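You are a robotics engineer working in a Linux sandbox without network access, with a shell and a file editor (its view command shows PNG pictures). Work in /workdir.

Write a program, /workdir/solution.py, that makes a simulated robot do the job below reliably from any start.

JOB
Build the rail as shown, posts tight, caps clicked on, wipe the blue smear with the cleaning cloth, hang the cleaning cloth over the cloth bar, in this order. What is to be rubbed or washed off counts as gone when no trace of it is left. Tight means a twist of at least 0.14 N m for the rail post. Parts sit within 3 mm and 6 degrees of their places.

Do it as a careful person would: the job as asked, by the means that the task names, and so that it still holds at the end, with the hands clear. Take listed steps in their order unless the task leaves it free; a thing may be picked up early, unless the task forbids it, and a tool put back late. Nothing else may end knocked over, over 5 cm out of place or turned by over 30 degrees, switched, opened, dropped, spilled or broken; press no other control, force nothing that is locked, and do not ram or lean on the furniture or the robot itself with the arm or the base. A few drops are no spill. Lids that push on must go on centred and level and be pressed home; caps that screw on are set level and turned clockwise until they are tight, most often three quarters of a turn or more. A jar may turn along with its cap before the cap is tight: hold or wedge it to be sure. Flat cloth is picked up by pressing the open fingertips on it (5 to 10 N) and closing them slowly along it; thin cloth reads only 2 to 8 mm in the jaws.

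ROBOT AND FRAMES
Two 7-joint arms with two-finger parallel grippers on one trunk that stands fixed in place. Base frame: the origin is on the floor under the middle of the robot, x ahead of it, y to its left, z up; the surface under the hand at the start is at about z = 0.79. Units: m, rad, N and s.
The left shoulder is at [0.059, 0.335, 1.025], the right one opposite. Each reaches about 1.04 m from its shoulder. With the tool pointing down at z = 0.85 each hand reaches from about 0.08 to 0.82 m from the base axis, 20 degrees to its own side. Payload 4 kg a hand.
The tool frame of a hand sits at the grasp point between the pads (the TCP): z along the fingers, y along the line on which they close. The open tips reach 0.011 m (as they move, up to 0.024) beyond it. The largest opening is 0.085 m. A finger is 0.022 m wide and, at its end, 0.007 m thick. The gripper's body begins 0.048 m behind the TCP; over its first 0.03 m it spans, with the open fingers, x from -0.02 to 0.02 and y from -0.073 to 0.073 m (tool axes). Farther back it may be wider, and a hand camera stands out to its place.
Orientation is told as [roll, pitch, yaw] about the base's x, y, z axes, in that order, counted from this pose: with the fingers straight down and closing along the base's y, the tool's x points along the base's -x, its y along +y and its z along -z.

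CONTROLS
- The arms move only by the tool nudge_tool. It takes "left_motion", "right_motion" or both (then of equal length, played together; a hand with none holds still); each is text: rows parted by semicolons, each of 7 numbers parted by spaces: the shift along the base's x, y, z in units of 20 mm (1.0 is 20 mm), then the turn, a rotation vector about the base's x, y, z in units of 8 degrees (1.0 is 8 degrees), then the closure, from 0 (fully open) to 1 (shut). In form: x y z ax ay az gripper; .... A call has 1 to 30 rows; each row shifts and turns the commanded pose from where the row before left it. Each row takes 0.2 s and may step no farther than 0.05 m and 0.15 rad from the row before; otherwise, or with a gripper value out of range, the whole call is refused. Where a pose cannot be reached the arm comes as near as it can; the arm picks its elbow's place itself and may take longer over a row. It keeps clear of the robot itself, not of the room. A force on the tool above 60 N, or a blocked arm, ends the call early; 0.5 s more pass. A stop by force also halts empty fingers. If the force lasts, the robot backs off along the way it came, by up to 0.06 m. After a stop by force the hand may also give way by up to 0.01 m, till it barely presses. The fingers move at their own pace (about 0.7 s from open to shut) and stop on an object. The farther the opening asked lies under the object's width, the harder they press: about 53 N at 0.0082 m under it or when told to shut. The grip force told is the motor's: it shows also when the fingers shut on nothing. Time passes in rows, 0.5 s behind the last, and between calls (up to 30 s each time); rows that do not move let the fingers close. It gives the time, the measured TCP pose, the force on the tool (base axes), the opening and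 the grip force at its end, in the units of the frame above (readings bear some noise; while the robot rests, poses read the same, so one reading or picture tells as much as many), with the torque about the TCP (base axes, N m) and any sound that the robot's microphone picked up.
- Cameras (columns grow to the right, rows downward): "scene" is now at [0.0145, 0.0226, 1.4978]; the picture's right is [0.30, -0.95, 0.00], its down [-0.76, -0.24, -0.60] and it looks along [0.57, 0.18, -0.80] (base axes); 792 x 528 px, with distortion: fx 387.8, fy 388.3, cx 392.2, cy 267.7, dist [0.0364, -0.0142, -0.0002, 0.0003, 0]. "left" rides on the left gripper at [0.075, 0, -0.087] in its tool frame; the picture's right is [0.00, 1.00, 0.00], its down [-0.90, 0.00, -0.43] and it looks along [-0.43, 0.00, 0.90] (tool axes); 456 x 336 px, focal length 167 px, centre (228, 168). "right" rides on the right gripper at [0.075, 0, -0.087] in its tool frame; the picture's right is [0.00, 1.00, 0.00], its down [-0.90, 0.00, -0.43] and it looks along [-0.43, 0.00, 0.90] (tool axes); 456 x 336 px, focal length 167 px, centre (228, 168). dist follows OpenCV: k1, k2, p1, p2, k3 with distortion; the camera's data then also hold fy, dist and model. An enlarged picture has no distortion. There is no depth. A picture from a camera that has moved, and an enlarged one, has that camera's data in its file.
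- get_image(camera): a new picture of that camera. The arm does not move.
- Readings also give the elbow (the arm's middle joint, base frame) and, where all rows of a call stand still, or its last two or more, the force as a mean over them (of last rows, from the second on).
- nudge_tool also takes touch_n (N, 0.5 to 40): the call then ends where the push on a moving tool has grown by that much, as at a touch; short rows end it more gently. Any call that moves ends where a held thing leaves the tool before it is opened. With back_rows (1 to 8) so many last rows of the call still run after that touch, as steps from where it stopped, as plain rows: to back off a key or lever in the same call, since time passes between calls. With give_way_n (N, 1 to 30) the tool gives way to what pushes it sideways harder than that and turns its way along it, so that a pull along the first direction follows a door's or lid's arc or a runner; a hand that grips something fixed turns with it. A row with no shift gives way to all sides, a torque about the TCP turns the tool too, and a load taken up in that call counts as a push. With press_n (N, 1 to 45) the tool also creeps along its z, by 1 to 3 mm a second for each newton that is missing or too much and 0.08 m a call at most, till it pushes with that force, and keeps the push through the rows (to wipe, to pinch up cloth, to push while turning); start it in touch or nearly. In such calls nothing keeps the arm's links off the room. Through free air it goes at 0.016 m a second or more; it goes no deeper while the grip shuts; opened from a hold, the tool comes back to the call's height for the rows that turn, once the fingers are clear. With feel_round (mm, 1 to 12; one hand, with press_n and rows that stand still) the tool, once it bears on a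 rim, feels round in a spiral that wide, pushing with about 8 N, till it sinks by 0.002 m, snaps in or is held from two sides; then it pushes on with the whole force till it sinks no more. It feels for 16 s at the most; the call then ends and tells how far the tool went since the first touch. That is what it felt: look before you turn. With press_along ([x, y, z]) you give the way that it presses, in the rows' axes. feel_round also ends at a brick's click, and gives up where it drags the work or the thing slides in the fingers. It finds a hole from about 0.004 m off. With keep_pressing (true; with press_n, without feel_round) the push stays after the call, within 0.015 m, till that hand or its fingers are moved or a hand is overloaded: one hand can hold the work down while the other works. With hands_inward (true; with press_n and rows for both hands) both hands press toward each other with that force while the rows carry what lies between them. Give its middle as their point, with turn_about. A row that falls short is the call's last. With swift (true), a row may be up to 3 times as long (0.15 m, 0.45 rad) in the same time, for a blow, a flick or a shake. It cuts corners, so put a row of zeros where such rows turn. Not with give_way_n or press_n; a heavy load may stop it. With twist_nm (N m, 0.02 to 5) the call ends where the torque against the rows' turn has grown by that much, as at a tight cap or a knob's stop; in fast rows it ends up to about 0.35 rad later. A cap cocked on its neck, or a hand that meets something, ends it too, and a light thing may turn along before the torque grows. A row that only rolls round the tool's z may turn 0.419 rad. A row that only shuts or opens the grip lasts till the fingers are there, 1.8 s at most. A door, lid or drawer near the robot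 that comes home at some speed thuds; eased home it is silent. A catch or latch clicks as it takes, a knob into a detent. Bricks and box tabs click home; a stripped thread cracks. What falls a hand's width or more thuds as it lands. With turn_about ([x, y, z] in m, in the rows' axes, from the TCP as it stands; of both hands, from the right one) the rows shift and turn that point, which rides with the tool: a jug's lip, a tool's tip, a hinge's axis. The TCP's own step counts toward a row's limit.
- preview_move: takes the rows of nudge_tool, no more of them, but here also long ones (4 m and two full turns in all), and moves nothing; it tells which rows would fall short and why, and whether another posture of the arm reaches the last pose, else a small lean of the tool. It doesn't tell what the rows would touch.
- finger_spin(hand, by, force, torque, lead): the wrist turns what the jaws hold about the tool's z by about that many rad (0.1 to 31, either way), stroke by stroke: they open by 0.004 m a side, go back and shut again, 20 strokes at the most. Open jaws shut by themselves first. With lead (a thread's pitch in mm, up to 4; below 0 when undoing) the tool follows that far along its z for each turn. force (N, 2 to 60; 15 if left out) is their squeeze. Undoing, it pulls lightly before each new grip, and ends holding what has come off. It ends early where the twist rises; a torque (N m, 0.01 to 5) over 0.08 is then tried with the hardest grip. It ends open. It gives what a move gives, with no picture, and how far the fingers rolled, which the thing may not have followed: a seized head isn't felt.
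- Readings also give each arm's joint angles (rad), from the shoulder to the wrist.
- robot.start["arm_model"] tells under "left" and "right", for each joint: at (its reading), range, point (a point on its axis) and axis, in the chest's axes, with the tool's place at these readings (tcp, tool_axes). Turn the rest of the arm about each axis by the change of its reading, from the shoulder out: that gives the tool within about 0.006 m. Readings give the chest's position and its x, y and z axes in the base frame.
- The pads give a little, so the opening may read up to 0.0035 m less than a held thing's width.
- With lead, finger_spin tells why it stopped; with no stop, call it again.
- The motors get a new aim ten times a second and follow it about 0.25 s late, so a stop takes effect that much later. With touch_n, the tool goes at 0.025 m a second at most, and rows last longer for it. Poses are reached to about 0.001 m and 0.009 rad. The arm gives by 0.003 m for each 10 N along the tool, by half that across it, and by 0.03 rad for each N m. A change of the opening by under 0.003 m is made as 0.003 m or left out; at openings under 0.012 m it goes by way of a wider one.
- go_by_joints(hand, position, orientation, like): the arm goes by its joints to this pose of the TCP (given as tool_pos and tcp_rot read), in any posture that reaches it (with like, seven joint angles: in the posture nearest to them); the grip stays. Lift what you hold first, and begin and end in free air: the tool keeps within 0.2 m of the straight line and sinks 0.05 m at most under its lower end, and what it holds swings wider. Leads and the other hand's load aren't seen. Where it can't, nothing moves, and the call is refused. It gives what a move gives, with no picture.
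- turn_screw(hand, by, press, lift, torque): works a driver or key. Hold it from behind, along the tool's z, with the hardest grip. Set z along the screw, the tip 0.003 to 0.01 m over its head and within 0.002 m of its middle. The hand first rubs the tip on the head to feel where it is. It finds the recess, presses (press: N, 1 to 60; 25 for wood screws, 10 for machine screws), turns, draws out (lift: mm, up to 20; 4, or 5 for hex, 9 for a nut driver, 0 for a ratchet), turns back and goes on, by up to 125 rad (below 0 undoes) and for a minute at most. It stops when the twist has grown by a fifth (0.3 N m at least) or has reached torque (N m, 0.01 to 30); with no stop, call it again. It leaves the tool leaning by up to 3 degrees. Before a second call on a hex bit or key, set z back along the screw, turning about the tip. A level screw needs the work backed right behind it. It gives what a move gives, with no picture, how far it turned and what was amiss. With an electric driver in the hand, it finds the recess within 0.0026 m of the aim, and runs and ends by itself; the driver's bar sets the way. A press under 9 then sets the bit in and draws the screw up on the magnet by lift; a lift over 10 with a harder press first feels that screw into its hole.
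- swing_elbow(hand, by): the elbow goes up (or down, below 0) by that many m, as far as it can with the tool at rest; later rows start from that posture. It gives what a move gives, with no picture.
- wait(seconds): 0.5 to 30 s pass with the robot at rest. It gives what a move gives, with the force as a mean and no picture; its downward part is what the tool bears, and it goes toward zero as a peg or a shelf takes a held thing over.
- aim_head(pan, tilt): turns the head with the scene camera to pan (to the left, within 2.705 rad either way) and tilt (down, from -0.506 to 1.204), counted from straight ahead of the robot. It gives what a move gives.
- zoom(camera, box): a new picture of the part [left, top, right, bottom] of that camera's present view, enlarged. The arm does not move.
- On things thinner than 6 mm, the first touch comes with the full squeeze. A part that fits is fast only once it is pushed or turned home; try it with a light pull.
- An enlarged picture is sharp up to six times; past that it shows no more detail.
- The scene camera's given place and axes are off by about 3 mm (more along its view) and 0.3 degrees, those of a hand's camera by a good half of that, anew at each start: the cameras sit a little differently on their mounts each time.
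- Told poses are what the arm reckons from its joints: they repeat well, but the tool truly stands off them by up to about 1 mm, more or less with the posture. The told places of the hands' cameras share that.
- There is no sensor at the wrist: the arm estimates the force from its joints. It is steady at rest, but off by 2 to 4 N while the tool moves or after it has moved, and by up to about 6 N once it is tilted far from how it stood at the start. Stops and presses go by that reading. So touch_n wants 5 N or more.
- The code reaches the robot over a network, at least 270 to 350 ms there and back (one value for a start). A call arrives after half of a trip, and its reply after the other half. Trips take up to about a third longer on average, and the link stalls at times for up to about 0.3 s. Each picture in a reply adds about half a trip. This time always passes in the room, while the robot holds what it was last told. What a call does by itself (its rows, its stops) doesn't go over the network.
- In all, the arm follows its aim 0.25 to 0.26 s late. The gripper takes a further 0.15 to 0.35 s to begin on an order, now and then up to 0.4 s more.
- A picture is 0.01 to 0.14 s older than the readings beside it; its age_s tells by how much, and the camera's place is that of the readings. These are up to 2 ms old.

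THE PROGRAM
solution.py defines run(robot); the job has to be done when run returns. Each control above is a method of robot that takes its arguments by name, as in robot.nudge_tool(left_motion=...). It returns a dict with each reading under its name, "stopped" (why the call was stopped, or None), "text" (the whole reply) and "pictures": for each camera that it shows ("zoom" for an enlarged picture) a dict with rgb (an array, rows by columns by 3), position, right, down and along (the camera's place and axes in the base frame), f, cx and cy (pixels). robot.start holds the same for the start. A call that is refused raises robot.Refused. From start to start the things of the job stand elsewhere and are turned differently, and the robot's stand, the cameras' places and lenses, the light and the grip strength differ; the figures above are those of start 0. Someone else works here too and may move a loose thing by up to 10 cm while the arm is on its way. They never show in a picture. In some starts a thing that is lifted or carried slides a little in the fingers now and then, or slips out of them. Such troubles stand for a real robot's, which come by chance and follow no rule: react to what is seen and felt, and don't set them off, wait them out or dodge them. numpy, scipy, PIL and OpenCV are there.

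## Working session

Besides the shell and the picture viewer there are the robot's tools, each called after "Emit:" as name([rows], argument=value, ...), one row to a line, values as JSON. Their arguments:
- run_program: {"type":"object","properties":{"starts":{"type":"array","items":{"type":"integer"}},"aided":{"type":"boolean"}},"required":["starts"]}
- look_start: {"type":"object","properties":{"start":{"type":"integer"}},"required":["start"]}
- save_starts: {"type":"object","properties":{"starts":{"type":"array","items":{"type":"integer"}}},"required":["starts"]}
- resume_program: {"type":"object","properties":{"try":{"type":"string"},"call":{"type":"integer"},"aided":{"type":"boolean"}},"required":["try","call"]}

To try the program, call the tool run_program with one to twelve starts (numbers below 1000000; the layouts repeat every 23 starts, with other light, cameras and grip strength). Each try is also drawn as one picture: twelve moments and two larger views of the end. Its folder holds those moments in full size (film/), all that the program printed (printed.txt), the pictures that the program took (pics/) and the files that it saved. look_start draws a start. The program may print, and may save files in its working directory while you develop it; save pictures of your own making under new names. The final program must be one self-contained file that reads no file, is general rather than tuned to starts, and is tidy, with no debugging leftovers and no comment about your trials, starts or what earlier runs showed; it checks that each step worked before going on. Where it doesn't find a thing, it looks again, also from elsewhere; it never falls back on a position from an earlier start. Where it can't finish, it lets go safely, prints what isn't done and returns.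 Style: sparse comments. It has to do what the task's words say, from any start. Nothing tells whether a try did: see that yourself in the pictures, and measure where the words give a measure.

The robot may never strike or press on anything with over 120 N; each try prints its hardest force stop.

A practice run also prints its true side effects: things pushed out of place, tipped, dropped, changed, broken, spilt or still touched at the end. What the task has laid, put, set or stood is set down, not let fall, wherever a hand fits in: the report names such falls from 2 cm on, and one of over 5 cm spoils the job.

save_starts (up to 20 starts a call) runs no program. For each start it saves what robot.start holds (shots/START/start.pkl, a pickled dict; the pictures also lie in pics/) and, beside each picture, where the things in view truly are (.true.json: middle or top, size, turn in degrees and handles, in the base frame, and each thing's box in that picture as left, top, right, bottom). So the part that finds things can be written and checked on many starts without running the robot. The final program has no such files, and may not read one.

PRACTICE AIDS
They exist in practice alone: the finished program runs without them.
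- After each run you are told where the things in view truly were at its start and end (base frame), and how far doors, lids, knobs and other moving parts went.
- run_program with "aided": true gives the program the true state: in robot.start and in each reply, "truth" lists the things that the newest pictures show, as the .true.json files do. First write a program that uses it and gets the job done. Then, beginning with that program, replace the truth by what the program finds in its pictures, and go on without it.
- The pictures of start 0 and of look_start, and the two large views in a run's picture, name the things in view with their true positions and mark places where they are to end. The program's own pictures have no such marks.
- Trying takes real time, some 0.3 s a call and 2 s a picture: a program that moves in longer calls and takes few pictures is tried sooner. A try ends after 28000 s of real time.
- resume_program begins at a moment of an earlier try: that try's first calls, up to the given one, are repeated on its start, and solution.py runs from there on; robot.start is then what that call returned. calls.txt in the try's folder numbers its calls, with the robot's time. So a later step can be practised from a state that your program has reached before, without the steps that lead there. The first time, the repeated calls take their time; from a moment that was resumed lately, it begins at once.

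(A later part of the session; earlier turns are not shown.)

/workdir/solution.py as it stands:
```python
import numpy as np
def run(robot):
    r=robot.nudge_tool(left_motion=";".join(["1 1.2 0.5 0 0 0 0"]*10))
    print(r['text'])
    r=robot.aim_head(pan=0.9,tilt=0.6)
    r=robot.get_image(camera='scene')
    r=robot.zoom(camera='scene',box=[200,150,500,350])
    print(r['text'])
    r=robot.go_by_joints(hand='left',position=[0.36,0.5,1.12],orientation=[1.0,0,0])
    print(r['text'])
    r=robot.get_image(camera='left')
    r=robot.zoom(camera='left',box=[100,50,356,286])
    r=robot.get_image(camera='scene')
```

```bash
cd /workdir; ls -R runs/003_start5; cat runs/003_start5/calls.txt; cat > mont.py <<'E'
import sys
from PIL import Image, ImageDraw
def mont(files,out='/tmp/m.png',cols=2,w=None):
    ims=[Image.open(f).convert('RGB') for f in files]
    if w: ims=[i.resize((w,int(i.height*w/i.width)),Image.LANCZOS) for i in ims]
    W=max(i.width for i in ims);H=max(i.height for i in ims)
    rows=(len(ims)+cols-1)//cols
    M=Image.new('RGB',(W*cols,H*rows))
    for k,(i,f) in enumerate(zip(ims,files)):
        ImageDraw.Draw(i).text((3,3),'/'.join(f.replace('/pics','').split('/')[-2:]),fill=(255,255,0))
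        M.paste(i,(W*(k%cols),H*(k//cols)))
    M.save(out)
if __name__=='__main__':
    mont(sys.argv[3:],cols=int(sys.argv[1]),w=int(sys.argv[2]) or None)
E
python3 mont.py 2 0 $(ls runs/003_start5/pics/*.png | tail -5)
```

```text
runs/003_start5:
calls.txt
film
film.png
pics
printed.txt
solution.py

runs/003_start5/film:
00_0s.png
01_0s.png
02_5s.png
03_5s.png
04_5s.png
05_11s.png
06_11s.png
07_12s.png
08_12s.png
09_12s.png
10_13s.png
11_13s.png

runs/003_start5/pics:
000_left.json
000_left.png
000_right.json
000_right.png
000_scene.json
000_scene.png
003_scene.json
003_scene.png
004_zoom.json
004_zoom.png
007_left.json
007_left.png
008_zoom.json
008_zoom.png
009_scene.json
009_scene.png
1 2.9 s nudge_tool
2 4.8 s aim_head
3 5.2 s get_image
4 5.8 s zoom
5 10.9 s go_by_joints
6 11.2 s get_image
7 11.7 s zoom
8 12.2 s get_image
```

View /tmp/m.png

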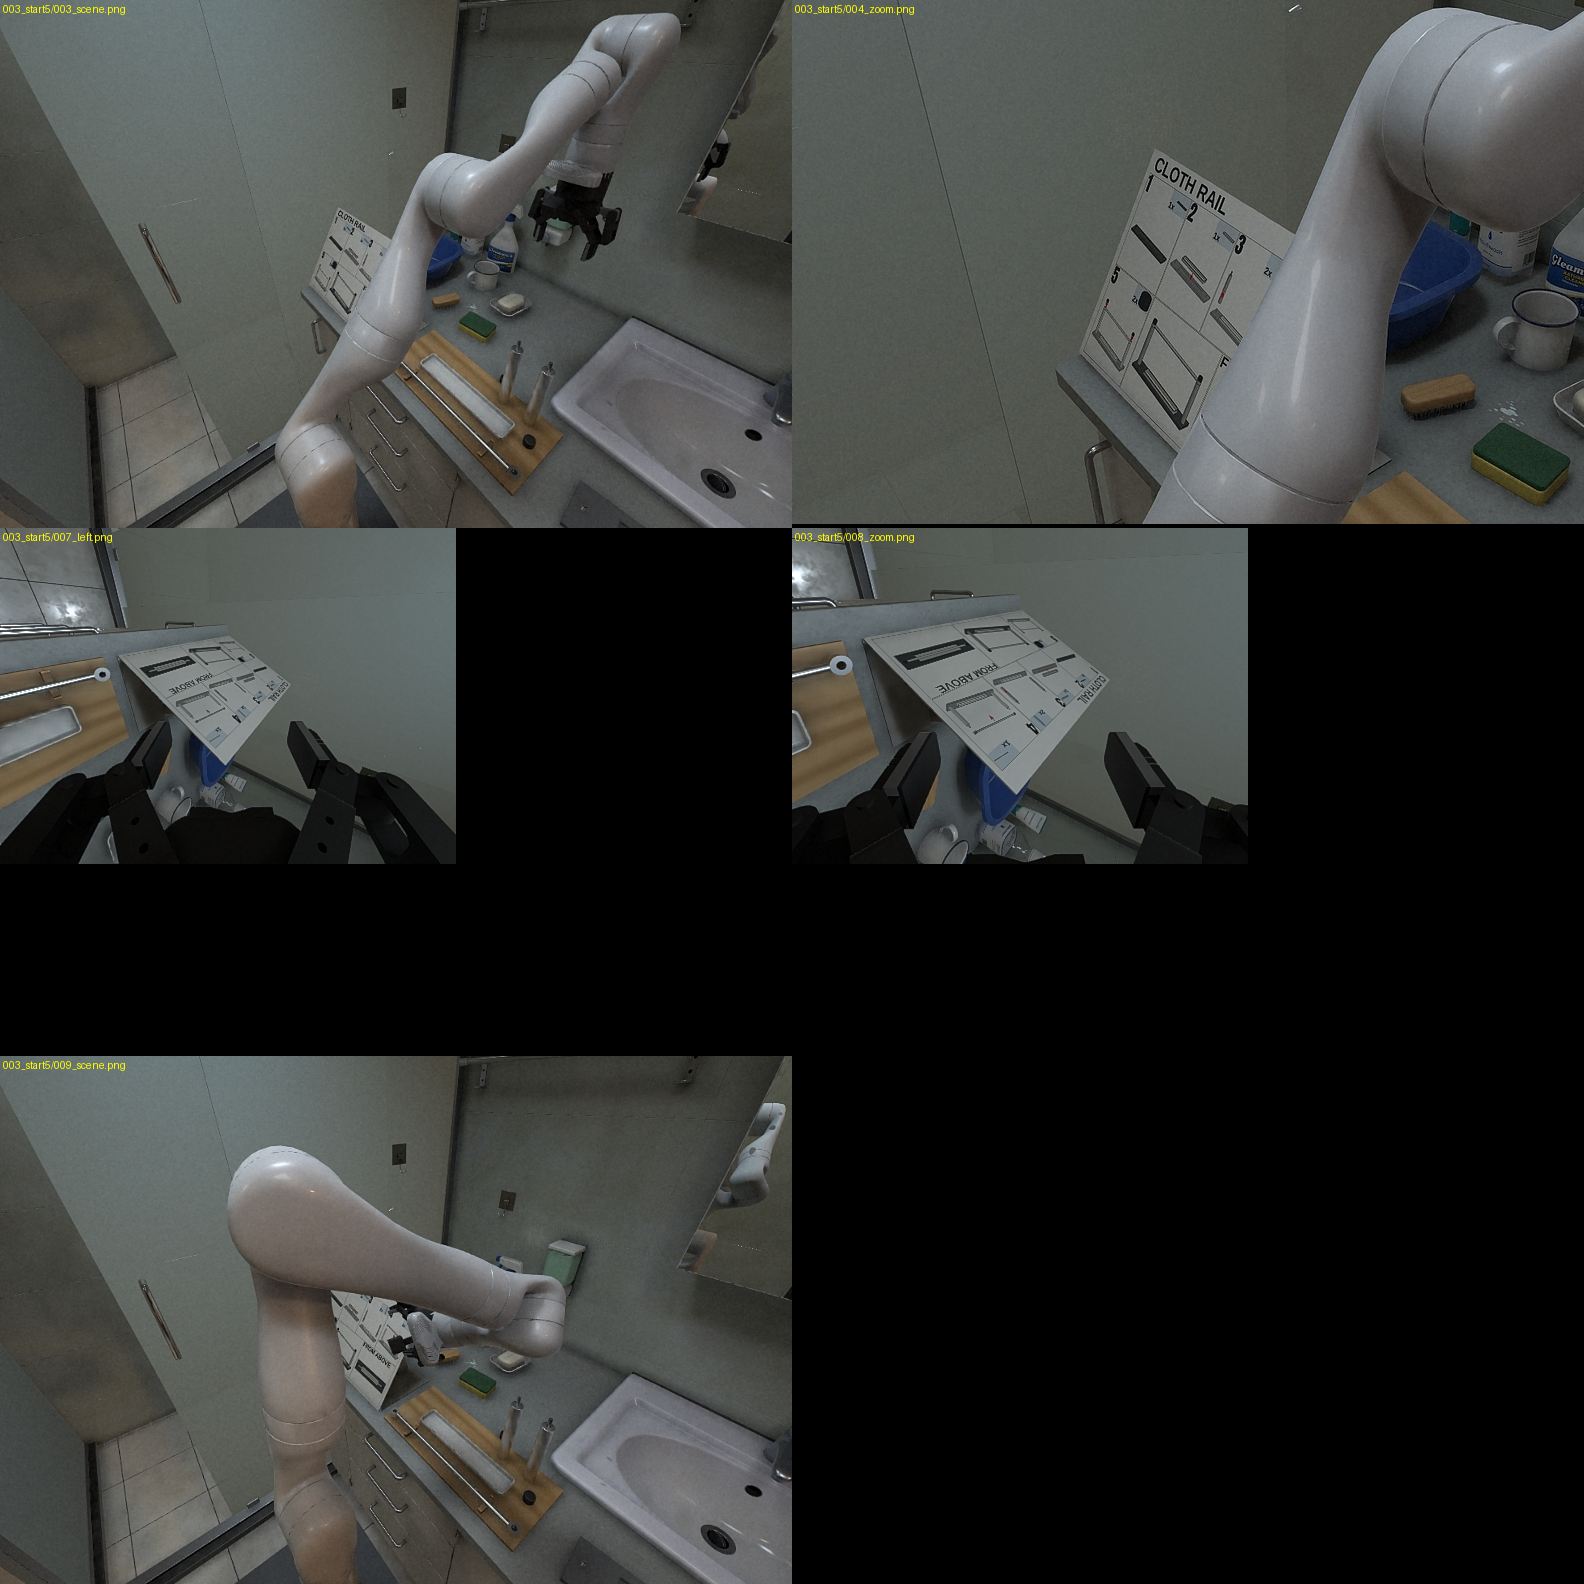

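```bash
cd /workdir; cat > lib0.py <<'E'
import numpy as np, pickle
from scipy.spatial.transform import Rotation as Rot
R0=np.diag([-1.,1,-1])
def rpy(r=0,p=0,y=0): return Rot.from_euler('xyz',[r,p,y]).as_matrix()@R0
class Bot:
    def __init__(s,robot):
        s.r=robot; s.s=dict(robot.start); s.g={h:(0. if s.s[h+'_width']>0.08 else (1. if s.s[h+'_grasp_force']>5 else 1-s.s[h+'_width']/0.085)) for h in('left','right')}
    def call(s,name,**k):
        r=getattr(s.r,name)(**k); s.s.update(r); return r
    def pos(s,h): return np.array(s.s[h+'_tool_pos'])
    def rot(s,h): return rpy(*s.s[h+'_tcp_rot'])
    def rows(s,h,rows,**k):
        t=";".join(" ".join(f"{v:.5f}" for v in [*(np.array(d)/0.02),*(np.degrees(w)/8),g]) for d,w,g in rows)
        s.g[h]=rows[-1][2]
        return s.call('nudge_tool',**{h+'_motion':t},**k)
    def move(s,h,p=None,R=None,g=None,step=0.04,**k):
        d=np.zeros(3) if p is None else np.array(p)-s.pos(h)
        w=np.zeros(3) if R is None else Rot.from_matrix(R@s.rot(h).T).as_rotvec()
        return s.shift(h,d,w,g,step,**k)
    def shift(s,h,d,w=(0,0,0),g=None,step=0.04,**k):
        d=np.array(d,float);w=np.array(w,float)
        g=s.g[h] if g is None else g
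        n=int(max(1,np.ceil(np.linalg.norm(d)/step),np.ceil(np.linalg.norm(w)/0.14)))
        for i in range(0,n,30):
            r=s.rows(h,[(d/n,w/n,g)]*min(30,n-i),**k)
            if r['stopped']: break
        s.log(h,r); return r
    def grip(s,h,g): return s.shift(h,(0,0,0),g=g)
    def log(s,h,r):
        ex=[l for l in r['text'].split('\n') if not l.startswith(('left_','right_','chest','head','time'))]
        print(r['time'],h,r[h+'_tool_pos'],r[h+'_tcp_rot'],'F',r[h+'_ft_force'],'T',r[h+'_ft_torque'],'w',r[h+'_width'],r[h+'_grasp_force'],r['stopped'],ex)
    def joints(s,h,p,R,**k):
        r=s.call('go_by_joints',hand=h,position=[float(v) for v in p],orientation=[float(v) for v in Rot.from_matrix(R@R0).as_euler('xyz')],**k); s.log(h,r); print('   q',r[h+'_joint angles']); return r
    def pic(s,c): return s.call('get_image',camera=c)['pictures'][c]
    def zoom(s,c,P,k,pic=None):
        pic=pic or s.pic(c)
        u,v=proj(pic,P); H,W=pic['rgb'].shape[:2]
        w,hh=W/k/2,H/k/2
        u=np.clip(u,w,W-w);v=np.clip(v,hh,H-hh)
        return s.call('zoom',camera=c,box=[float(u-w),float(v-hh),float(u+w),float(v+hh)])['pictures']['zoom']
    def truth(s,name):
        return [t for t in s.s['truth'] if t['name']==name]
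def proj(c,P):
    d=np.array(P)-c['position']; z=d@c['along']
    return np.stack([c['cx']+c['f']*(d@c['right'])/z,c['cy']+c.get('fy',c['f'])*(d@c['down'])/z],-1)
E
cat > exp.py <<'E'
def run(robot):
    b=Bot(robot); print(robot.start['truth'])
    L='left'
    b.joints(L,[0.22,0.8,1.0],rpy(0,-0.8,0))
    b.zoom(L,[0.4,0.8,0.92],1.5)
    for y in (0.9,0.7):
      for z in (0.98,0.86): b.zoom(L,[0.4,y,z],2.8)
    p=b.pic('scene')
    for P in ([0.508,0.25,0.97],[0.49,0.22,0.81],[0.38,0.2,0.81],[0.435,0.05,0.81],[0.47,-0.28,0.81],[0.76,-0.44,0.8]):
        b.zoom('scene',P,6,p)
E
cat lib0.py exp.py > solution.py
```

```text
(no output)
```

Emit:
run_program(starts=[5], aided=true)

```text
start 5: the program ran to its end; ended at 20 s after 18 calls; force stops 0; side effects: none; picture: runs/004_start5/film.png
truly, at the start (base frame, m): rail foot middle [0.457, -0.122, 0.804], turned 97.0 degrees; cloth bar middle [0.38, 0.36, 0.814], turned -90.0 degrees; drip tray middle [0.444, 0.36, 0.807], turned -90.0 degrees; rail post middle [0.508, 0.29, 0.899], turned -90.0 degrees; end cap middle [0.562, 0.321, 0.798], turned -141.0 degrees; rail post middle [0.508, 0.22, 0.899], turned -90.0 degrees; end cap middle [0.465, 0.192, 0.806], turned 167.0 degrees; cleaning cloth middle [0.814, -0.451, 0.808], its own corners [[0.847, -0.463, 0.801], [0.834, -0.487, 0.812], [0.771, -0.475, 0.81], [0.764, -0.462, 0.798]], 15% lying open; blue smear middle [0.705, -0.435, 0.794], turned -90.0 degrees; parts board middle [0.45, 0.36, 0.801], turned -90.0 degrees
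truly, at the end (base frame, m): rail foot middle [0.457, -0.122, 0.804], turned 97.0 degrees; cloth bar middle [0.38, 0.36, 0.814], turned -90.0 degrees; drip tray middle [0.444, 0.36, 0.807], turned -90.0 degrees; rail post middle [0.508, 0.29, 0.899], turned -90.0 degrees; end cap middle [0.562, 0.321, 0.798], turned -141.0 degrees; rail post middle [0.508, 0.22, 0.899], turned -90.0 degrees; end cap middle [0.465, 0.192, 0.806], turned 167.0 degrees; cleaning cloth middle [0.814, -0.451, 0.808], its own corners [[0.847, -0.463, 0.801], [0.834, -0.487, 0.812], [0.771, -0.475, 0.81], [0.764, -0.462, 0.798]], 15% lying open; blue smear middle [0.705, -0.435, 0.794], turned -90.0 degrees; leaflet middle [0.452, 0.801, 0.923], turned -90.0 degrees; shower door middle [0.326, 1.045, 1.016], slid to 0.465 (shut 0.0, open 0.68)
truly, parts that move: shower door slides from 0 (shut) to 680 (open) mm: 465 at the start, 465 to 465 on the way, 465 at the end
[{'name': 'rail foot', 'centre': [0.457, -0.122, 0.804], 'size': [0.412, 0.096, 0.028], 'yaw': 97.0, 'tilt': 0, 'foot_top_z': [0.79, 0.818]}, {'name': 'cloth bar', 'centre': [0.38, 0.36, 0.814], 'size': [0.395, 0.023, 0.012], 'yaw': -90.0, 'tilt': 0, 'foot_top_z': [0.808, 0.82]}, {'name': 'drip tray', 'centre': [0.444, 0.36, 0.807], 'size': [0.26, 0.054, 0.018], 'yaw': -90.0, 'tilt': 0, 'foot_top_z': [0.798, 0.816]}, {'name': 'rail post', 'centre': [0.508, 0.29, 0.899], 'size': [0.025, 0.025, 0.203], 'yaw': -90.0, 'tilt': 0, 'foot_top_z': [0.798, 1.001]}, {'name': 'end cap', 'centre': [0.562, 0.321, 0.798], 'size': [0.025, 0.025, 0.017], 'yaw': -141.0, 'tilt': 0, 'foot_top_z': [0.79, 0.807]}, {'name': 'rail post', 'centre': [0.508, 0.22, 0.899], 'size': [0.025, 0.025, 0.203], 'yaw': -90.0, 'tilt': 0, 'foot_top_z': [0.798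, 1.001]}, {'name': 'end cap', 'centre': [0.465, 0.192, 0.806], 'size': [0.025, 0.025, 0.017], 'yaw': 167.0, 'tilt': 0, 'foot_top_z': [0.798, 0.815]}, {'name': 'cleaning cloth', 'centre': [0.814, -0.451, 0.808], 'corners': [[0.869, -0.516, 0.802], [0.872, -0.379, 0.81], [0.808, -0.377, 0.813], [0.759, -0.517, 0.806]], 'top_z': 0.848, 'own_corners': [[0.847, -0.463, 0.801], [0.834, -0.487, 0.812], [0.771, -0.475, 0.81], [0.764, -0.462, 0.798]], 'lies_open': 0.15}, {'name': 'blue smear', 'centre': [0.705, -0.435, 0.794], 'size': [0.065, 0.045, 0.001], 'yaw': -90.0, 'tilt': 0, 'foot_top_z': [0.794, 0.795]}, {'name': 'parts board', 'centre': [0.45, 0.36, 0.801], 'size': [0.41, 0.19, 0.022], 'yaw': -90.0, 'tilt': 0, 'foot_top_z': [0.79, 0.812]}]
11.0 left [0.2195, 0.8002, 1.0003] [-0.004, -0.801, 0.002] F [-3.3, -0.8, -1.1] T [0.23, -0.41, 0.13] w 0.0853 0.0 None []
   q [-1.578, 0.529, 0.192, 1.628, -0.915, 1.333, -0.998]
```

```bash
cd /workdir; ls runs/004_start5/pics/*zoom.png; python3 - <<'E'
from PIL import Image
import glob
from mont import mont
f=sorted(glob.glob('runs/004_start5/pics/*zoom.png'))
g=[]
for i,a in enumerate(f[:5]):
    Image.open(a).rotate(180).save(f'/tmp/r{i}.png'); g.append(f'/tmp/r{i}.png')
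mont([g[1],g[3],g[2],g[4]],cols=2,w=640)
mont(f[5:],out='/tmp/m2.png',cols=3,w=520)
E
```

```text
runs/004_start5/pics/004_zoom.png
runs/004_start5/pics/006_zoom.png
runs/004_start5/pics/008_zoom.png
runs/004_start5/pics/010_zoom.png
runs/004_start5/pics/012_zoom.png
runs/004_start5/pics/015_zoom.png
runs/004_start5/pics/016_zoom.png
runs/004_start5/pics/017_zoom.png
runs/004_start5/pics/018_zoom.png
runs/004_start5/pics/019_zoom.png
runs/004_start5/pics/020_zoom.png
```

View /tmp/m.png

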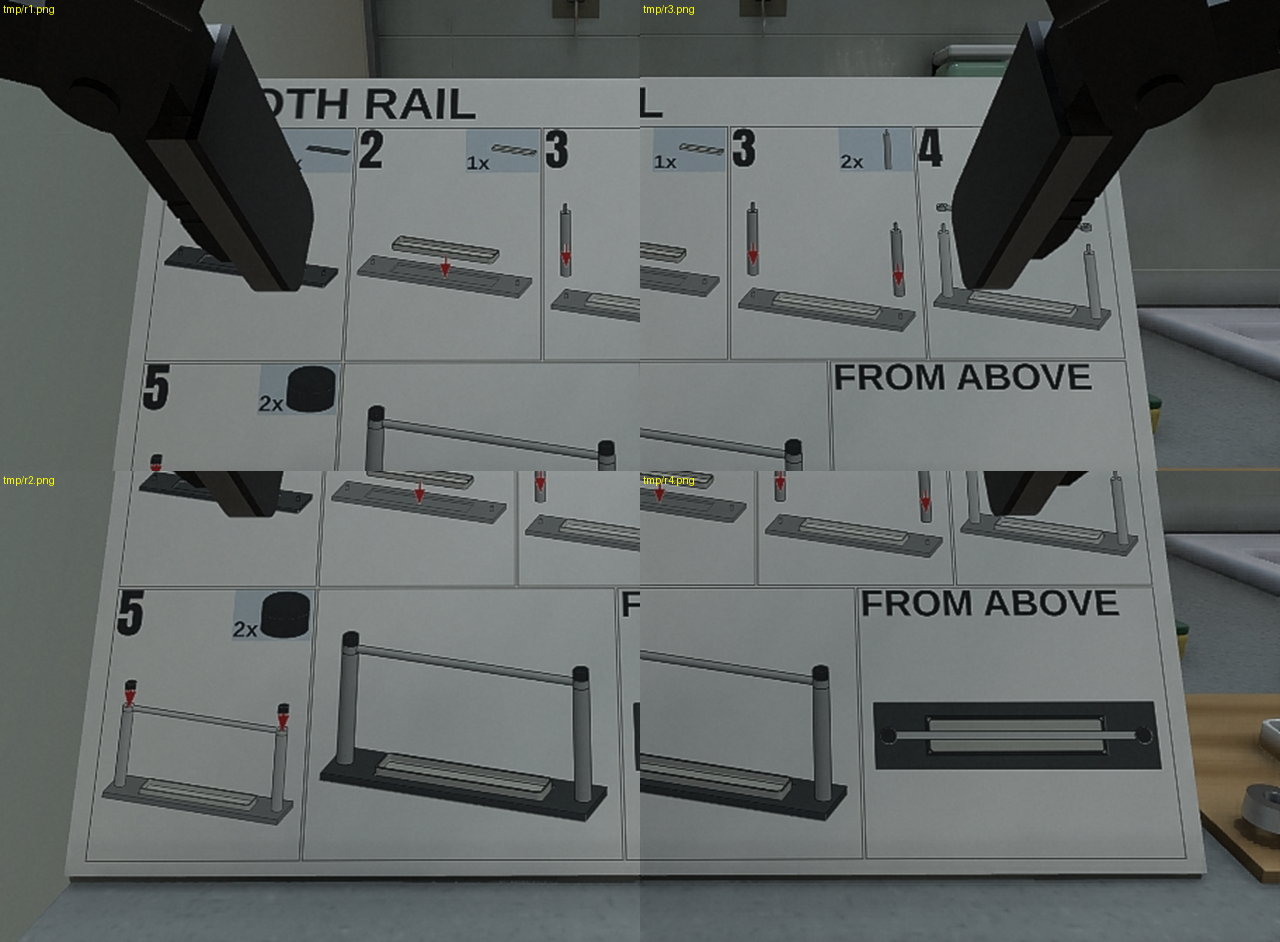

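View /tmp/m2.png

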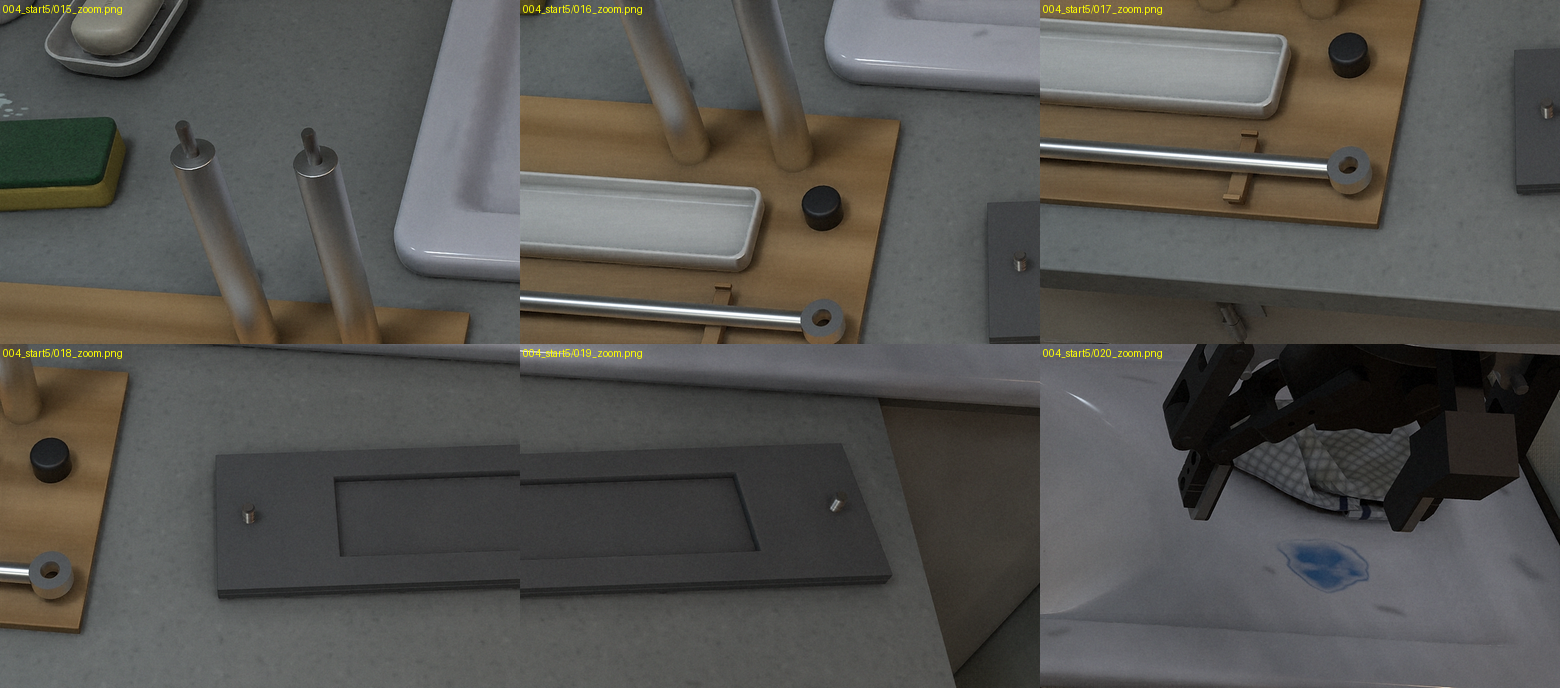

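```bash
cd /workdir; cat > exp.py <<'E'
def run(robot):
    b=Bot(robot); L='left'; R='right'
    T=lambda n:[t for t in robot.start['truth'] if t['name']==n]
    foot=T('rail foot')[0]; tray=T('drip tray')[0]; posts=T('rail post')
    fy=np.radians(foot['yaw']%180); fc=np.array(foot['centre']); u=np.array([np.cos(fy),np.sin(fy),0])
    b.move(R,[0.35,-0.5,1.1],rpy(0,0,-1.2))
    c=np.array(tray['centre']); ty=np.radians(tray['yaw']%180)+np.pi
    b.shift(L,np.array([c[0],c[1],1.1])-b.pos(L),[0,0,ty],g=0.15)
    print(b.s['left_joint angles'])
    b.pic('scene'); b.pic(L)
    b.move(L,[c[0],c[1],0.93],rpy(0,0,ty)); b.pic(L)
    b.move(L,[c[0],c[1],0.826],rpy(0,0,ty),step=0.02)
    b.shift(L,[0,0,0]); b.shift(L,[0,0,0])
    b.grip(L,1-0.050/0.085); b.pic(L)
    b.move(L,[c[0],c[1],1.06]); b.pic(L)
    b.move(L,[fc[0],fc[1],1.06],rpy(0,0,fy+np.pi))
    b.move(L,[fc[0],fc[1],0.85],rpy(0,0,fy+np.pi)); b.pic(L)
    b.shift(L,[0,0,-0.03],step=0.002,touch_n=6); b.pic(L); print(b.truth('drip tray'))
    b.grip(L,0.15)
    b.shift(L,[0,0,0.25]); b.pic(L); print(b.truth('drip tray'))
    p=np.array(posts[1]['centre'])
    b.move(L,[p[0],p[1],1.06],rpy(0,0,np.pi*1.5),g=0.4); b.pic(L)
    b.move(L,[p[0],p[1],0.97])
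    b.grip(L,1); b.pic(L);print(b.truth('rail post'))
    b.shift(L,[0,0,0.05],step=0.01); b.zoom('scene',[p[0],p[1],0.82],6); print(b.truth('rail post'))
    s=fc+0.186*u
    b.move(L,[s[0],s[1],1.02],rpy(0,0,np.pi))
    b.move(L,[s[0],s[1],1.01],rpy(0,0,np.pi)); b.zoom(L,[s[0],s[1],0.82],5);print(b.truth('rail post'))
    b.shift(L,[0,0,-0.03],step=0.002,touch_n=6); b.zoom(L,[s[0],s[1],0.82],5);print(b.truth('rail post'))
    r=b.rows(L,[((0,0,0),(0,0,0),1)]*5,press_n=10,feel_round=5); b.log(L,r); b.pic(L);print(b.truth('rail post'))
    for i in range(2):
        r=b.call('finger_spin',hand=L,by=31,force=20,torque=0.25,lead=1.25); b.log(L,r); b.zoom(L,[s[0],s[1],0.82],5);print(b.truth('rail post'),b.truth('rail foot'))
E
cat lib0.py exp.py > solution.py
```

```text
(no output)
```

Emit:
run_program(starts=[5], aided=true)

```text
start 5: the program ran to its end; ended at 197 s after 45 calls; force stops 0; side effects: none; picture: runs/005_start5/film.png
truly, at the start (base frame, m): rail foot middle [0.457, -0.122, 0.804], turned 97.0 degrees; cloth bar middle [0.38, 0.36, 0.814], turned -90.0 degrees; drip tray middle [0.444, 0.36, 0.807], turned -90.0 degrees; rail post middle [0.508, 0.29, 0.899], turned -90.0 degrees; end cap middle [0.562, 0.321, 0.798], turned -141.0 degrees; rail post middle [0.508, 0.22, 0.899], turned -90.0 degrees; end cap middle [0.465, 0.192, 0.806], turned 167.0 degrees; cleaning cloth middle [0.814, -0.451, 0.808], its own corners [[0.847, -0.463, 0.801], [0.834, -0.487, 0.812], [0.771, -0.475, 0.81], [0.764, -0.462, 0.798]], 15% lying open; blue smear middle [0.705, -0.435, 0.794], turned -90.0 degrees; parts board middle [0.45, 0.36, 0.801], turned -90.0 degrees
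truly, at the end (base frame, m): rail foot middle [0.457, -0.121, 0.804], turned 97.0 degrees; cloth bar middle [0.38, 0.36, 0.814], turned -90.0 degrees; drip tray middle [0.457, -0.12, 0.807], turned -83.0 degrees; rail post middle [0.508, 0.29, 0.899], turned -90.0 degrees; end cap middle [0.562, 0.321, 0.798], turned -141.0 degrees; rail post middle [0.433, 0.064, 0.906], turned -178.0 degrees; end cap middle [0.465, 0.192, 0.806], turned 167.0 degrees; cleaning cloth middle [0.814, -0.451, 0.808], its own corners [[0.847, -0.463, 0.801], [0.834, -0.487, 0.812], [0.771, -0.475, 0.81], [0.764, -0.462, 0.798]], 15% lying open; blue smear middle [0.705, -0.435, 0.794], turned -90.0 degrees; parts board middle [0.45, 0.36, 0.801], turned -90.0 degrees
truly, parts that move: top drawer slides from 0 (shut) to 420 (open) mm: 0 at the start, 0 to 0 on the way, 0 at the end; middle drawer slides from 0 (shut) to 420 (open) mm: 0 at the start, 0 to 0 on the way, 0 at the end; flip plug turns from 0 (shut) to 90 (open) degrees: 90 at the start, 90 to 90 on the way, 90 at the end; right cupboard door turns from 0 (shut) to 100 (open) degrees: 0 at the start, 0 to 0 on the way, 0 at the end
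5, 0.025, 0.203], 'yaw': -90.0, 'tilt': 0, 'foot_top_z': [0.798, 1.001]}, {'name': 'rail post', 'centre': [0.435, 0.063, 0.94], 'size': [0.025, 0.025, 0.203], 'yaw': 180.0, 'tilt': 0, 'foot_top_z': [0.838, 1.041]}]
58.0 left [0.4341, 0.0626, 0.9802] [-0.002, 0.0, 3.138] F [-4.2, -2.1, -0.7] T [0.32, -0.24, 0.02] w 0.0247 44.8 None ["left joints allow a turn about the tool's z of: [4.712, -2.618]"]
[{'name': 'rail post', 'centre': [0.508, 0.29, 0.899], 'size': [0.025, 0.025, 0.203], 'yaw': -90.0, 'tilt': 0, 'foot_top_z': [0.798, 1.001]}, {'name': 'rail post', 'centre': [0.434, 0.063, 0.911], 'size': [0.025, 0.025, 0.203], 'yaw': 180.0, 'tilt': 0, 'foot_top_z': [0.809, 1.012]}]
76.3 left [0.4339, 0.0642, 0.9801] [0.0, 0.003, 3.126] F [2.0, -2.6, 4.9] T [0.5, 0.15, 0.09] w 0.0247 45.0 None ["left joints allow a turn about the tool's z of: [4.712, -2.618]", 'the left tool went since the first touch: [0.0, 0.0016, -0.0002]']
[{'name': 'rail post', 'centre': [0.508, 0.29, 0.899], 'size': [0.025, 0.025, 0.203], 'yaw': -90.0, 'tilt': 0, 'foot_top_z': [0.798, 1.001]}, {'name': 'rail post', 'centre': [0.434, 0.064, 0.911], 'size': [0.025, 0.025, 0.203], 'yaw': 179.0, 'tilt': 0, 'foot_top_z': [0.809, 1.012]}]
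142.2 left [0.433, 0.0648, 0.9775] [0.007, 0.007, -1.248] F [1.2, -0.3, -0.9] T [0.19, 0.21, -0.04] w 0.0377 0.0 None ['fingers rolled: 16.93', 'strokes: 6']
[{'name': 'rail post', 'centre': [0.508, 0.29, 0.899], 'size': [0.025, 0.025, 0.203], 'yaw': -90.0, 'tilt': 0, 'foot_top_z': [0.798, 1.001]}, {'name': 'rail post', 'centre': [0.433, 0.064, 0.907], 'size': [0.025, 0.025, 0.203], 'yaw': -71.0, 'tilt': 0, 'foot_top_z': [0.806, 1.009]}] [{'name': 'rail foot', 'centre': [0.457, -0.121, 0.804], 'size': [0.412, 0.096, 0.028], 'yaw': 97.0, 'tilt': 0, 'foot_top_z': [0.79, 0.818]}]
196.2 left [0.4332, 0.0641, 0.9766] [-0.009, -0.012, 0.958] F [0.0, 0.8, -0.5] T [0.01, -0.09, -0.14] w 0.0377 0.1 the twist at the wrist rose to the torque asked for ['fingers rolled: 7.871', 'strokes: 5', 'stopped: the twist at the wrist rose to the torque asked for']
[{'name': 'rail post', 'centre': [0.508, 0.29, 0.899], 'size': [0.025, 0.025, 0.203], 'yaw': -90.0, 'tilt': 0, 'foot_top_z': [0.798, 1.001]}, {'name': 'rail post', 'centre': [0.433, 0.064, 0.906], 'size': [0.025, 0.025, 0.203], 'yaw': -178.0, 'tilt': 0, 'foot_top_z': [0.804, 1.007]}] [{'name': 'rail foot', 'centre': [0.457, -0.121, 0.804], 'size': [0.412, 0.096, 0.028], 'yaw': 97.0, 'tilt': 0, 'foot_top_z': [0.79, 0.818]}]
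```

```bash
cd /workdir; sed -E "s/\"left joints allow[^\"]*\"//; s/'size': [^]]*\],//g; s/'name': //g; s/'centre': //g" runs/005_start5/printed.txt | tr -d ",'" | head -28 | cut -c1-200;  python3 mont.py 4 400 $(ls runs/005_start5/pics/*.png | tail -n +4 | grep -e zoom -e 00[4-9]_left -e 01._left -e 02._left)
```

```text
2.7 right [0.3495 -0.4998 1.1] [0.005 0.0 -1.201] F [1.8 -0.5 1.4] T [0.15 0.36 0.04] w 0.0853 0.0 None ["right joints allow a turn about the tools z of: [5.411 -1.745]"]
11.3 left [0.4425 0.3599 1.0988] [0.0 0.002 -1.571] F [-0.4 -0.4 -1.4] T [0.08 -0.15 -0.04] w 0.0723 0.0 None []
[0.136 0.166 0.264 1.51 -0.042 1.471 -1.442]
14.2 left [0.4439 0.3599 0.9297] [-0.002 0.0 -1.571] F [0.1 -0.2 -0.3] T [0.11 0.16 -0.05] w 0.0723 0.1 None []
16.7 left [0.4436 0.3595 0.826] [-0.002 0.002 -1.571] F [0.0 0.3 -1.3] T [0.03 0.16 -0.05] w 0.0723 0.2 None []
17.8 left [0.4437 0.3595 0.8265] [0.0 0.002 -1.571] F [0.0 0.3 -1.5] T [0.03 0.16 -0.05] w 0.0723 0.0 None []
18.8 left [0.4436 0.3595 0.8264] [0.0 0.002 -1.571] F [-0.1 0.4 -1.7] T [0.03 0.14 -0.05] w 0.0723 0.1 None []
21.4 left [0.4436 0.3595 0.8265] [0.0 0.002 -1.571] F [0.1 0.4 -1.1] T [-0.04 0.18 -0.08] w 0.0541 21.3 None []
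23.9 left [0.4446 0.36 1.0603] [-0.002 0.002 -1.571] F [0.4 -0.9 -2.8] T [0.16 0.04 -0.15] w 0.0541 21.8 None []
28.1 left [0.4573 -0.1225 1.06] [0.003 -0.011 -1.452] F [0.0 0.0 -2.2] T [0.06 0.03 0.01] w 0.0541 21.1 None []
30.1 left [0.4571 -0.1221 0.8503] [0.001 0.0 -1.443] F [-1.4 -0.7 -1.7] T [0.15 -0.22 0.04] w 0.0541 21.9 None []
34.5 left [0.4569 -0.1224 0.8267] [0.0 0.003 -1.445] F [-0.8 -0.1 -1.4] T [0.14 -0.14 -0.06] w 0.0541 22.1 stopped in row 15 (left hand): the force on the tool changed by as much as was asked; the com
[{drip tray [0.457 -0.122 0.807]  yaw: -83.0 tilt: 0 foot_top_z: [0.798 0.816]}]
36.5 left [0.4568 -0.1216 0.8264] [0.002 0.002 -1.445] F [-1.2 -0.6 -1.2] T [0.11 -0.04 0.12] w 0.0723 0.0 None []
38.8 left [0.4566 -0.1218 1.0763] [0.003 0.007 -1.447] F [-1.4 0.1 -2.6] T [0.03 -0.17 0.08] w 0.072 0.1 None []
[{drip tray [0.457 -0.121 0.807]  yaw: -83.0 tilt: 0 foot_top_z: [0.798 0.816]}]
41.9 left [0.5079 0.2206 1.0609] [-0.003 -0.003 -1.571] F [-1.6 -1.3 -1.6] T [0.16 -0.23 -0.04] w 0.0512 0.0 None []
43.9 left [0.5081 0.2201 0.9685] [-0.005 0.0 -1.571] F [-2.0 0.0 -1.5] T [-0.03 -0.18 0.06] w 0.0512 0.1 None []
45.6 left [0.5081 0.2201 0.969] [-0.004 0.0 -1.571] F [-1.0 -0.6 -1.2] T [0.14 -0.08 0.1] w 0.0247 44.9 None []
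[{rail post [0.508 0.29 0.899]  yaw: -90.0 tilt: 0 foot_top_z: [0.798 1.001]} {rail post [0.508 0.22 0.899]  yaw: -90.0 tilt: 0 foot_top_z: [0.798 1.001]}]
47.9 left [0.508 0.2197 1.0197] [-0.004 0.0 -1.571] F [-1.6 -0.2 -2.7] T [0.04 -0.25 -0.15] w 0.0247 45.0 None []
[{rail post [0.508 0.29 0.899]  yaw: -90.0 tilt: 0 foot_top_z: [0.798 1.001]} {rail post [0.508 0.22 0.95]  yaw: -90.0 tilt: 0 foot_top_z: [0.848 1.051]}]
52.1 left [0.4343 0.0618 1.02] [-0.002 0.0 -3.136] F [-0.1 -0.3 -0.5] T [0.17 -0.07 -0.06] w 0.0247 45.2 None []
53.2 left [0.4355 0.0633 1.0093] [0.0 0.0 3.14] F [-0.4 -0.7 -2.1] T [0.1 -0.22 -0.02] w 0.0247 44.7 None []
[{rail post [0.508 0.29 0.899]  yaw: -90.0 tilt: 0 foot_top_z: [0.798 1.001]} {rail post [0.435 0.063 0.94]  yaw: 180.0 tilt: 0 foot_top_z: [0.838 1.041]}]
58.0 left [0.4341 0.0626 0.9802] [-0.002 0.0 3.138] F [-4.2 -2.1 -0.7] T [0.32 -0.24 0.02] w 0.0247 44.8 None []
[{rail post [0.508 0.29 0.899]  yaw: -90.0 tilt: 0 foot_top_z: [0.798 1.001]} {rail post [0.434 0.063 0.911]  yaw: 180.0 tilt: 0 foot_top_z: [0.809 1.012]}]
76.3 left [0.4339 0.0642 0.9801] [0.0 0.003 3.126] F [2.0 -2.6 4.9] T [0.5 0.15 0.09] w 0.0247 45.0 None [ the left tool went since the first touch: [0.0 0.0016 -0.0002]]
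```

View /tmp/m.png

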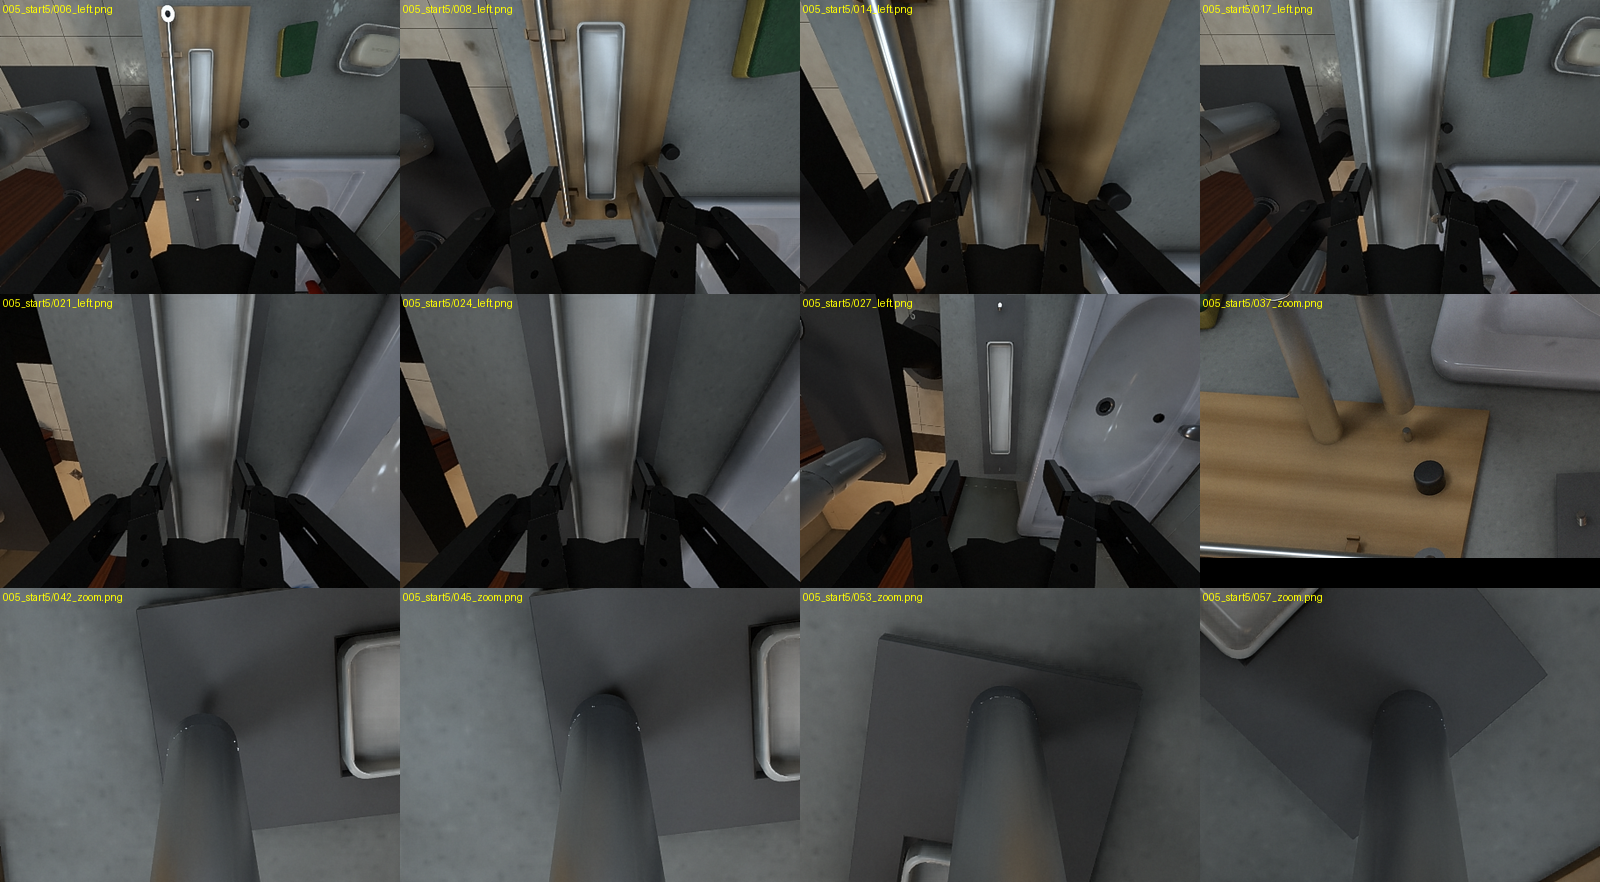

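```bash
cd /workdir; python3 - <<'E'
s=open('lib0.py').read()
s=s.replace("import numpy as np, pickle","import numpy as np, pickle, builtins\n_LOG=open('log.txt','w')\ndef print(*a): builtins.print(*a,file=_LOG,flush=True)")
s=s.replace("'head','time'))]","'head','time','left joints allow','right joints allow'))]")
s=s.replace("return [t for t in s.s['truth'] if t['name']==name]","return [(t['name'],t['centre'],t.get('yaw'),t.get('tilt'),t.get('foot_top_z')) if 'cloth' not in name or 'bar' in name else t for t in s.s['truth'] if t['name']==name]")
open('lib0.py','w').write(s)
E
cat > lg <<'E'
#!/bin/bash
d=${1:-$(ls -d /workdir/runs/* | tail -1)}
cat $(find $d -name log.txt) | tr -d ",'" | sed 's/None \[\]//' | cut -c1-${2:-260}
E
chmod +x lg
cat > exp.py <<'E'
def run(robot):
    b=Bot(robot); L='left'; R='right'
    fy=np.radians(97.3); fc=np.array([0.457,-0.121,0.804]); u=np.array([np.cos(fy),np.sin(fy),0])
    b.shift(L,[0,0,0.08],g=0.4)
    def lean(az,t): return Rot.from_euler('z',az).as_matrix()@Rot.from_euler('y',-t).as_matrix()@rpy(0,0,np.pi)
    p=np.array([0.508,0.29,0.965])
    A=lean(0,0.6)
    b.joints(L,p+[0,0,0.09],A,like=[0,0.2,0,1.5,0,1,0])
    b.move(L,p,A); b.grip(L,1); b.pic(L)
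    b.shift(L,[0,0,0.05],step=0.01)
    b.shift(L,[0,0,0.19])
    s=fc-0.186*u
    A=lean(-1.0,0.6)
    b.move(L,[fc[0],fc[1],1.2],A)
    b.move(L,[fc[0],fc[1],1.03],A)
    b.move(L,[s[0],s[1],1.02],A); print(b.s['left_joint angles'])
    b.move(L,[s[0],s[1],0.995],A); b.pic(L); b.pic('scene'); print(b.truth('rail post'))
    b.shift(L,[0,0,-0.03],step=0.002,touch_n=6); b.pic(L);print(b.truth('rail post'))
    b.grip(L,0.4); b.pic(L);print(b.truth('rail post'))
    b.shift(L,-0.08*A[:,2])
    b.move(L,[0.38,0.36,1.08],rpy(0,0,np.pi/2))
    b.joints(R,[s[0],s[1],1.07],rpy(0,0,np.pi),like=[0,0.2,0,1.5,0,1.5,0]); b.zoom(R,[s[0],s[1],0.99],4); print(b.truth('rail post'))
    b.move(R,[s[0],s[1],0.98],rpy(0,0,np.pi),g=0.4)
    for i in range(3):
        r=b.call('finger_spin',hand=R,by=31,force=20,torque=0.25,lead=1.25); b.log(R,r); b.pic(R);print(b.truth('rail post'),b.truth('rail foot'))
        if r['stopped']: break
    b.shift(R,[0,0,0.1])
    b.joints(R,[0.35,-0.5,1.1],rpy(0,0,np.pi),like=[0,0.2,0,1.5,0,1.5,0])
    b.pic('scene'); P=np.array([t[1] for t in b.truth('rail post')]); P=P[np.argsort(P[:,1])]; m=P.mean(0); fy=np.arctan2(*(P[1]-P[0])[1::-1])
    b.move(L,[0.38,0.36,0.9],rpy(0,0,np.pi/2),g=0.55); b.pic(L)
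    b.move(L,[0.38,0.36,0.825],rpy(0,0,np.pi/2))
    b.grip(L,1); b.pic(L); print(b.truth('cloth bar'))
    b.shift(L,[0,0,0.23]); b.pic(L); print(b.truth('cloth bar'))
    b.move(L,[m[0],m[1],1.055],rpy(0,0,fy))
    b.move(L,[m[0],m[1],1.03],rpy(0,0,fy)); b.zoom(L,[P[0,0],P[0,1],1.0],5);b.zoom(L,[P[1,0],P[1,1],1.0],5); print(b.truth('cloth bar'))
    b.zoom('scene',[P[0,0],P[0,1],1.0],6)
    b.shift(L,[0,0,-0.035],step=0.002,touch_n=6); b.pic('scene');print(b.truth('cloth bar'))
E
cat lib0.py exp.py > solution.py
```

```text
(no output)
```

Emit:
resume_program(try="005_start5", call=45, aided=true)

```text
start 5: the program ran to its end; ended at 400 s after 47 calls; force stops 0; side effects: none; picture: runs/006_start5/film.png
truly, at the start (base frame, m): rail foot middle [0.457, -0.122, 0.804], turned 97.0 degrees; cloth bar middle [0.38, 0.36, 0.814], turned -90.0 degrees; drip tray middle [0.444, 0.36, 0.807], turned -90.0 degrees; rail post middle [0.508, 0.29, 0.899], turned -90.0 degrees; end cap middle [0.562, 0.321, 0.798], turned -141.0 degrees; rail post middle [0.508, 0.22, 0.899], turned -90.0 degrees; end cap middle [0.465, 0.192, 0.806], turned 167.0 degrees; cleaning cloth middle [0.814, -0.451, 0.808], its own corners [[0.847, -0.463, 0.801], [0.834, -0.487, 0.812], [0.771, -0.475, 0.81], [0.764, -0.462, 0.798]], 15% lying open; blue smear middle [0.705, -0.435, 0.794], turned -90.0 degrees; parts board middle [0.45, 0.36, 0.801], turned -90.0 degrees
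truly, at the end (base frame, m): rail foot middle [0.467, -0.166, 0.804], turned 96.0 degrees; cloth bar middle [0.379, 0.361, 0.814], turned -90.0 degrees; drip tray middle [0.467, -0.166, 0.807], turned -84.0 degrees; rail post middle [0.487, -0.351, 0.906], turned -147.0 degrees; end cap middle [0.562, 0.321, 0.798], turned -141.0 degrees; rail post middle [0.446, 0.019, 0.906], turned -179.0 degrees; end cap middle [0.465, 0.192, 0.806], turned 167.0 degrees; cleaning cloth middle [0.814, -0.451, 0.808], its own corners [[0.847, -0.463, 0.801], [0.834, -0.487, 0.812], [0.771, -0.475, 0.81], [0.764, -0.462, 0.798]], 15% lying open; blue smear middle [0.705, -0.435, 0.794], turned -90.0 degrees
truly, parts that move: top drawer slides from 0 (shut) to 420 (open) mm: 0 at the start, 0 to 0 on the way, 0 at the end; middle drawer slides from 0 (shut) to 420 (open) mm: 0 at the start, 0 to 0 on the way, 0 at the end; flip plug turns from 0 (shut) to 90 (open) degrees: 90 at the start, 90 to 90 on the way, 90 at the end; right cupboard door turns from 0 (shut) to 100 (open) degrees: 0 at the start, 0 to 0 on the way, 0 at the end
```

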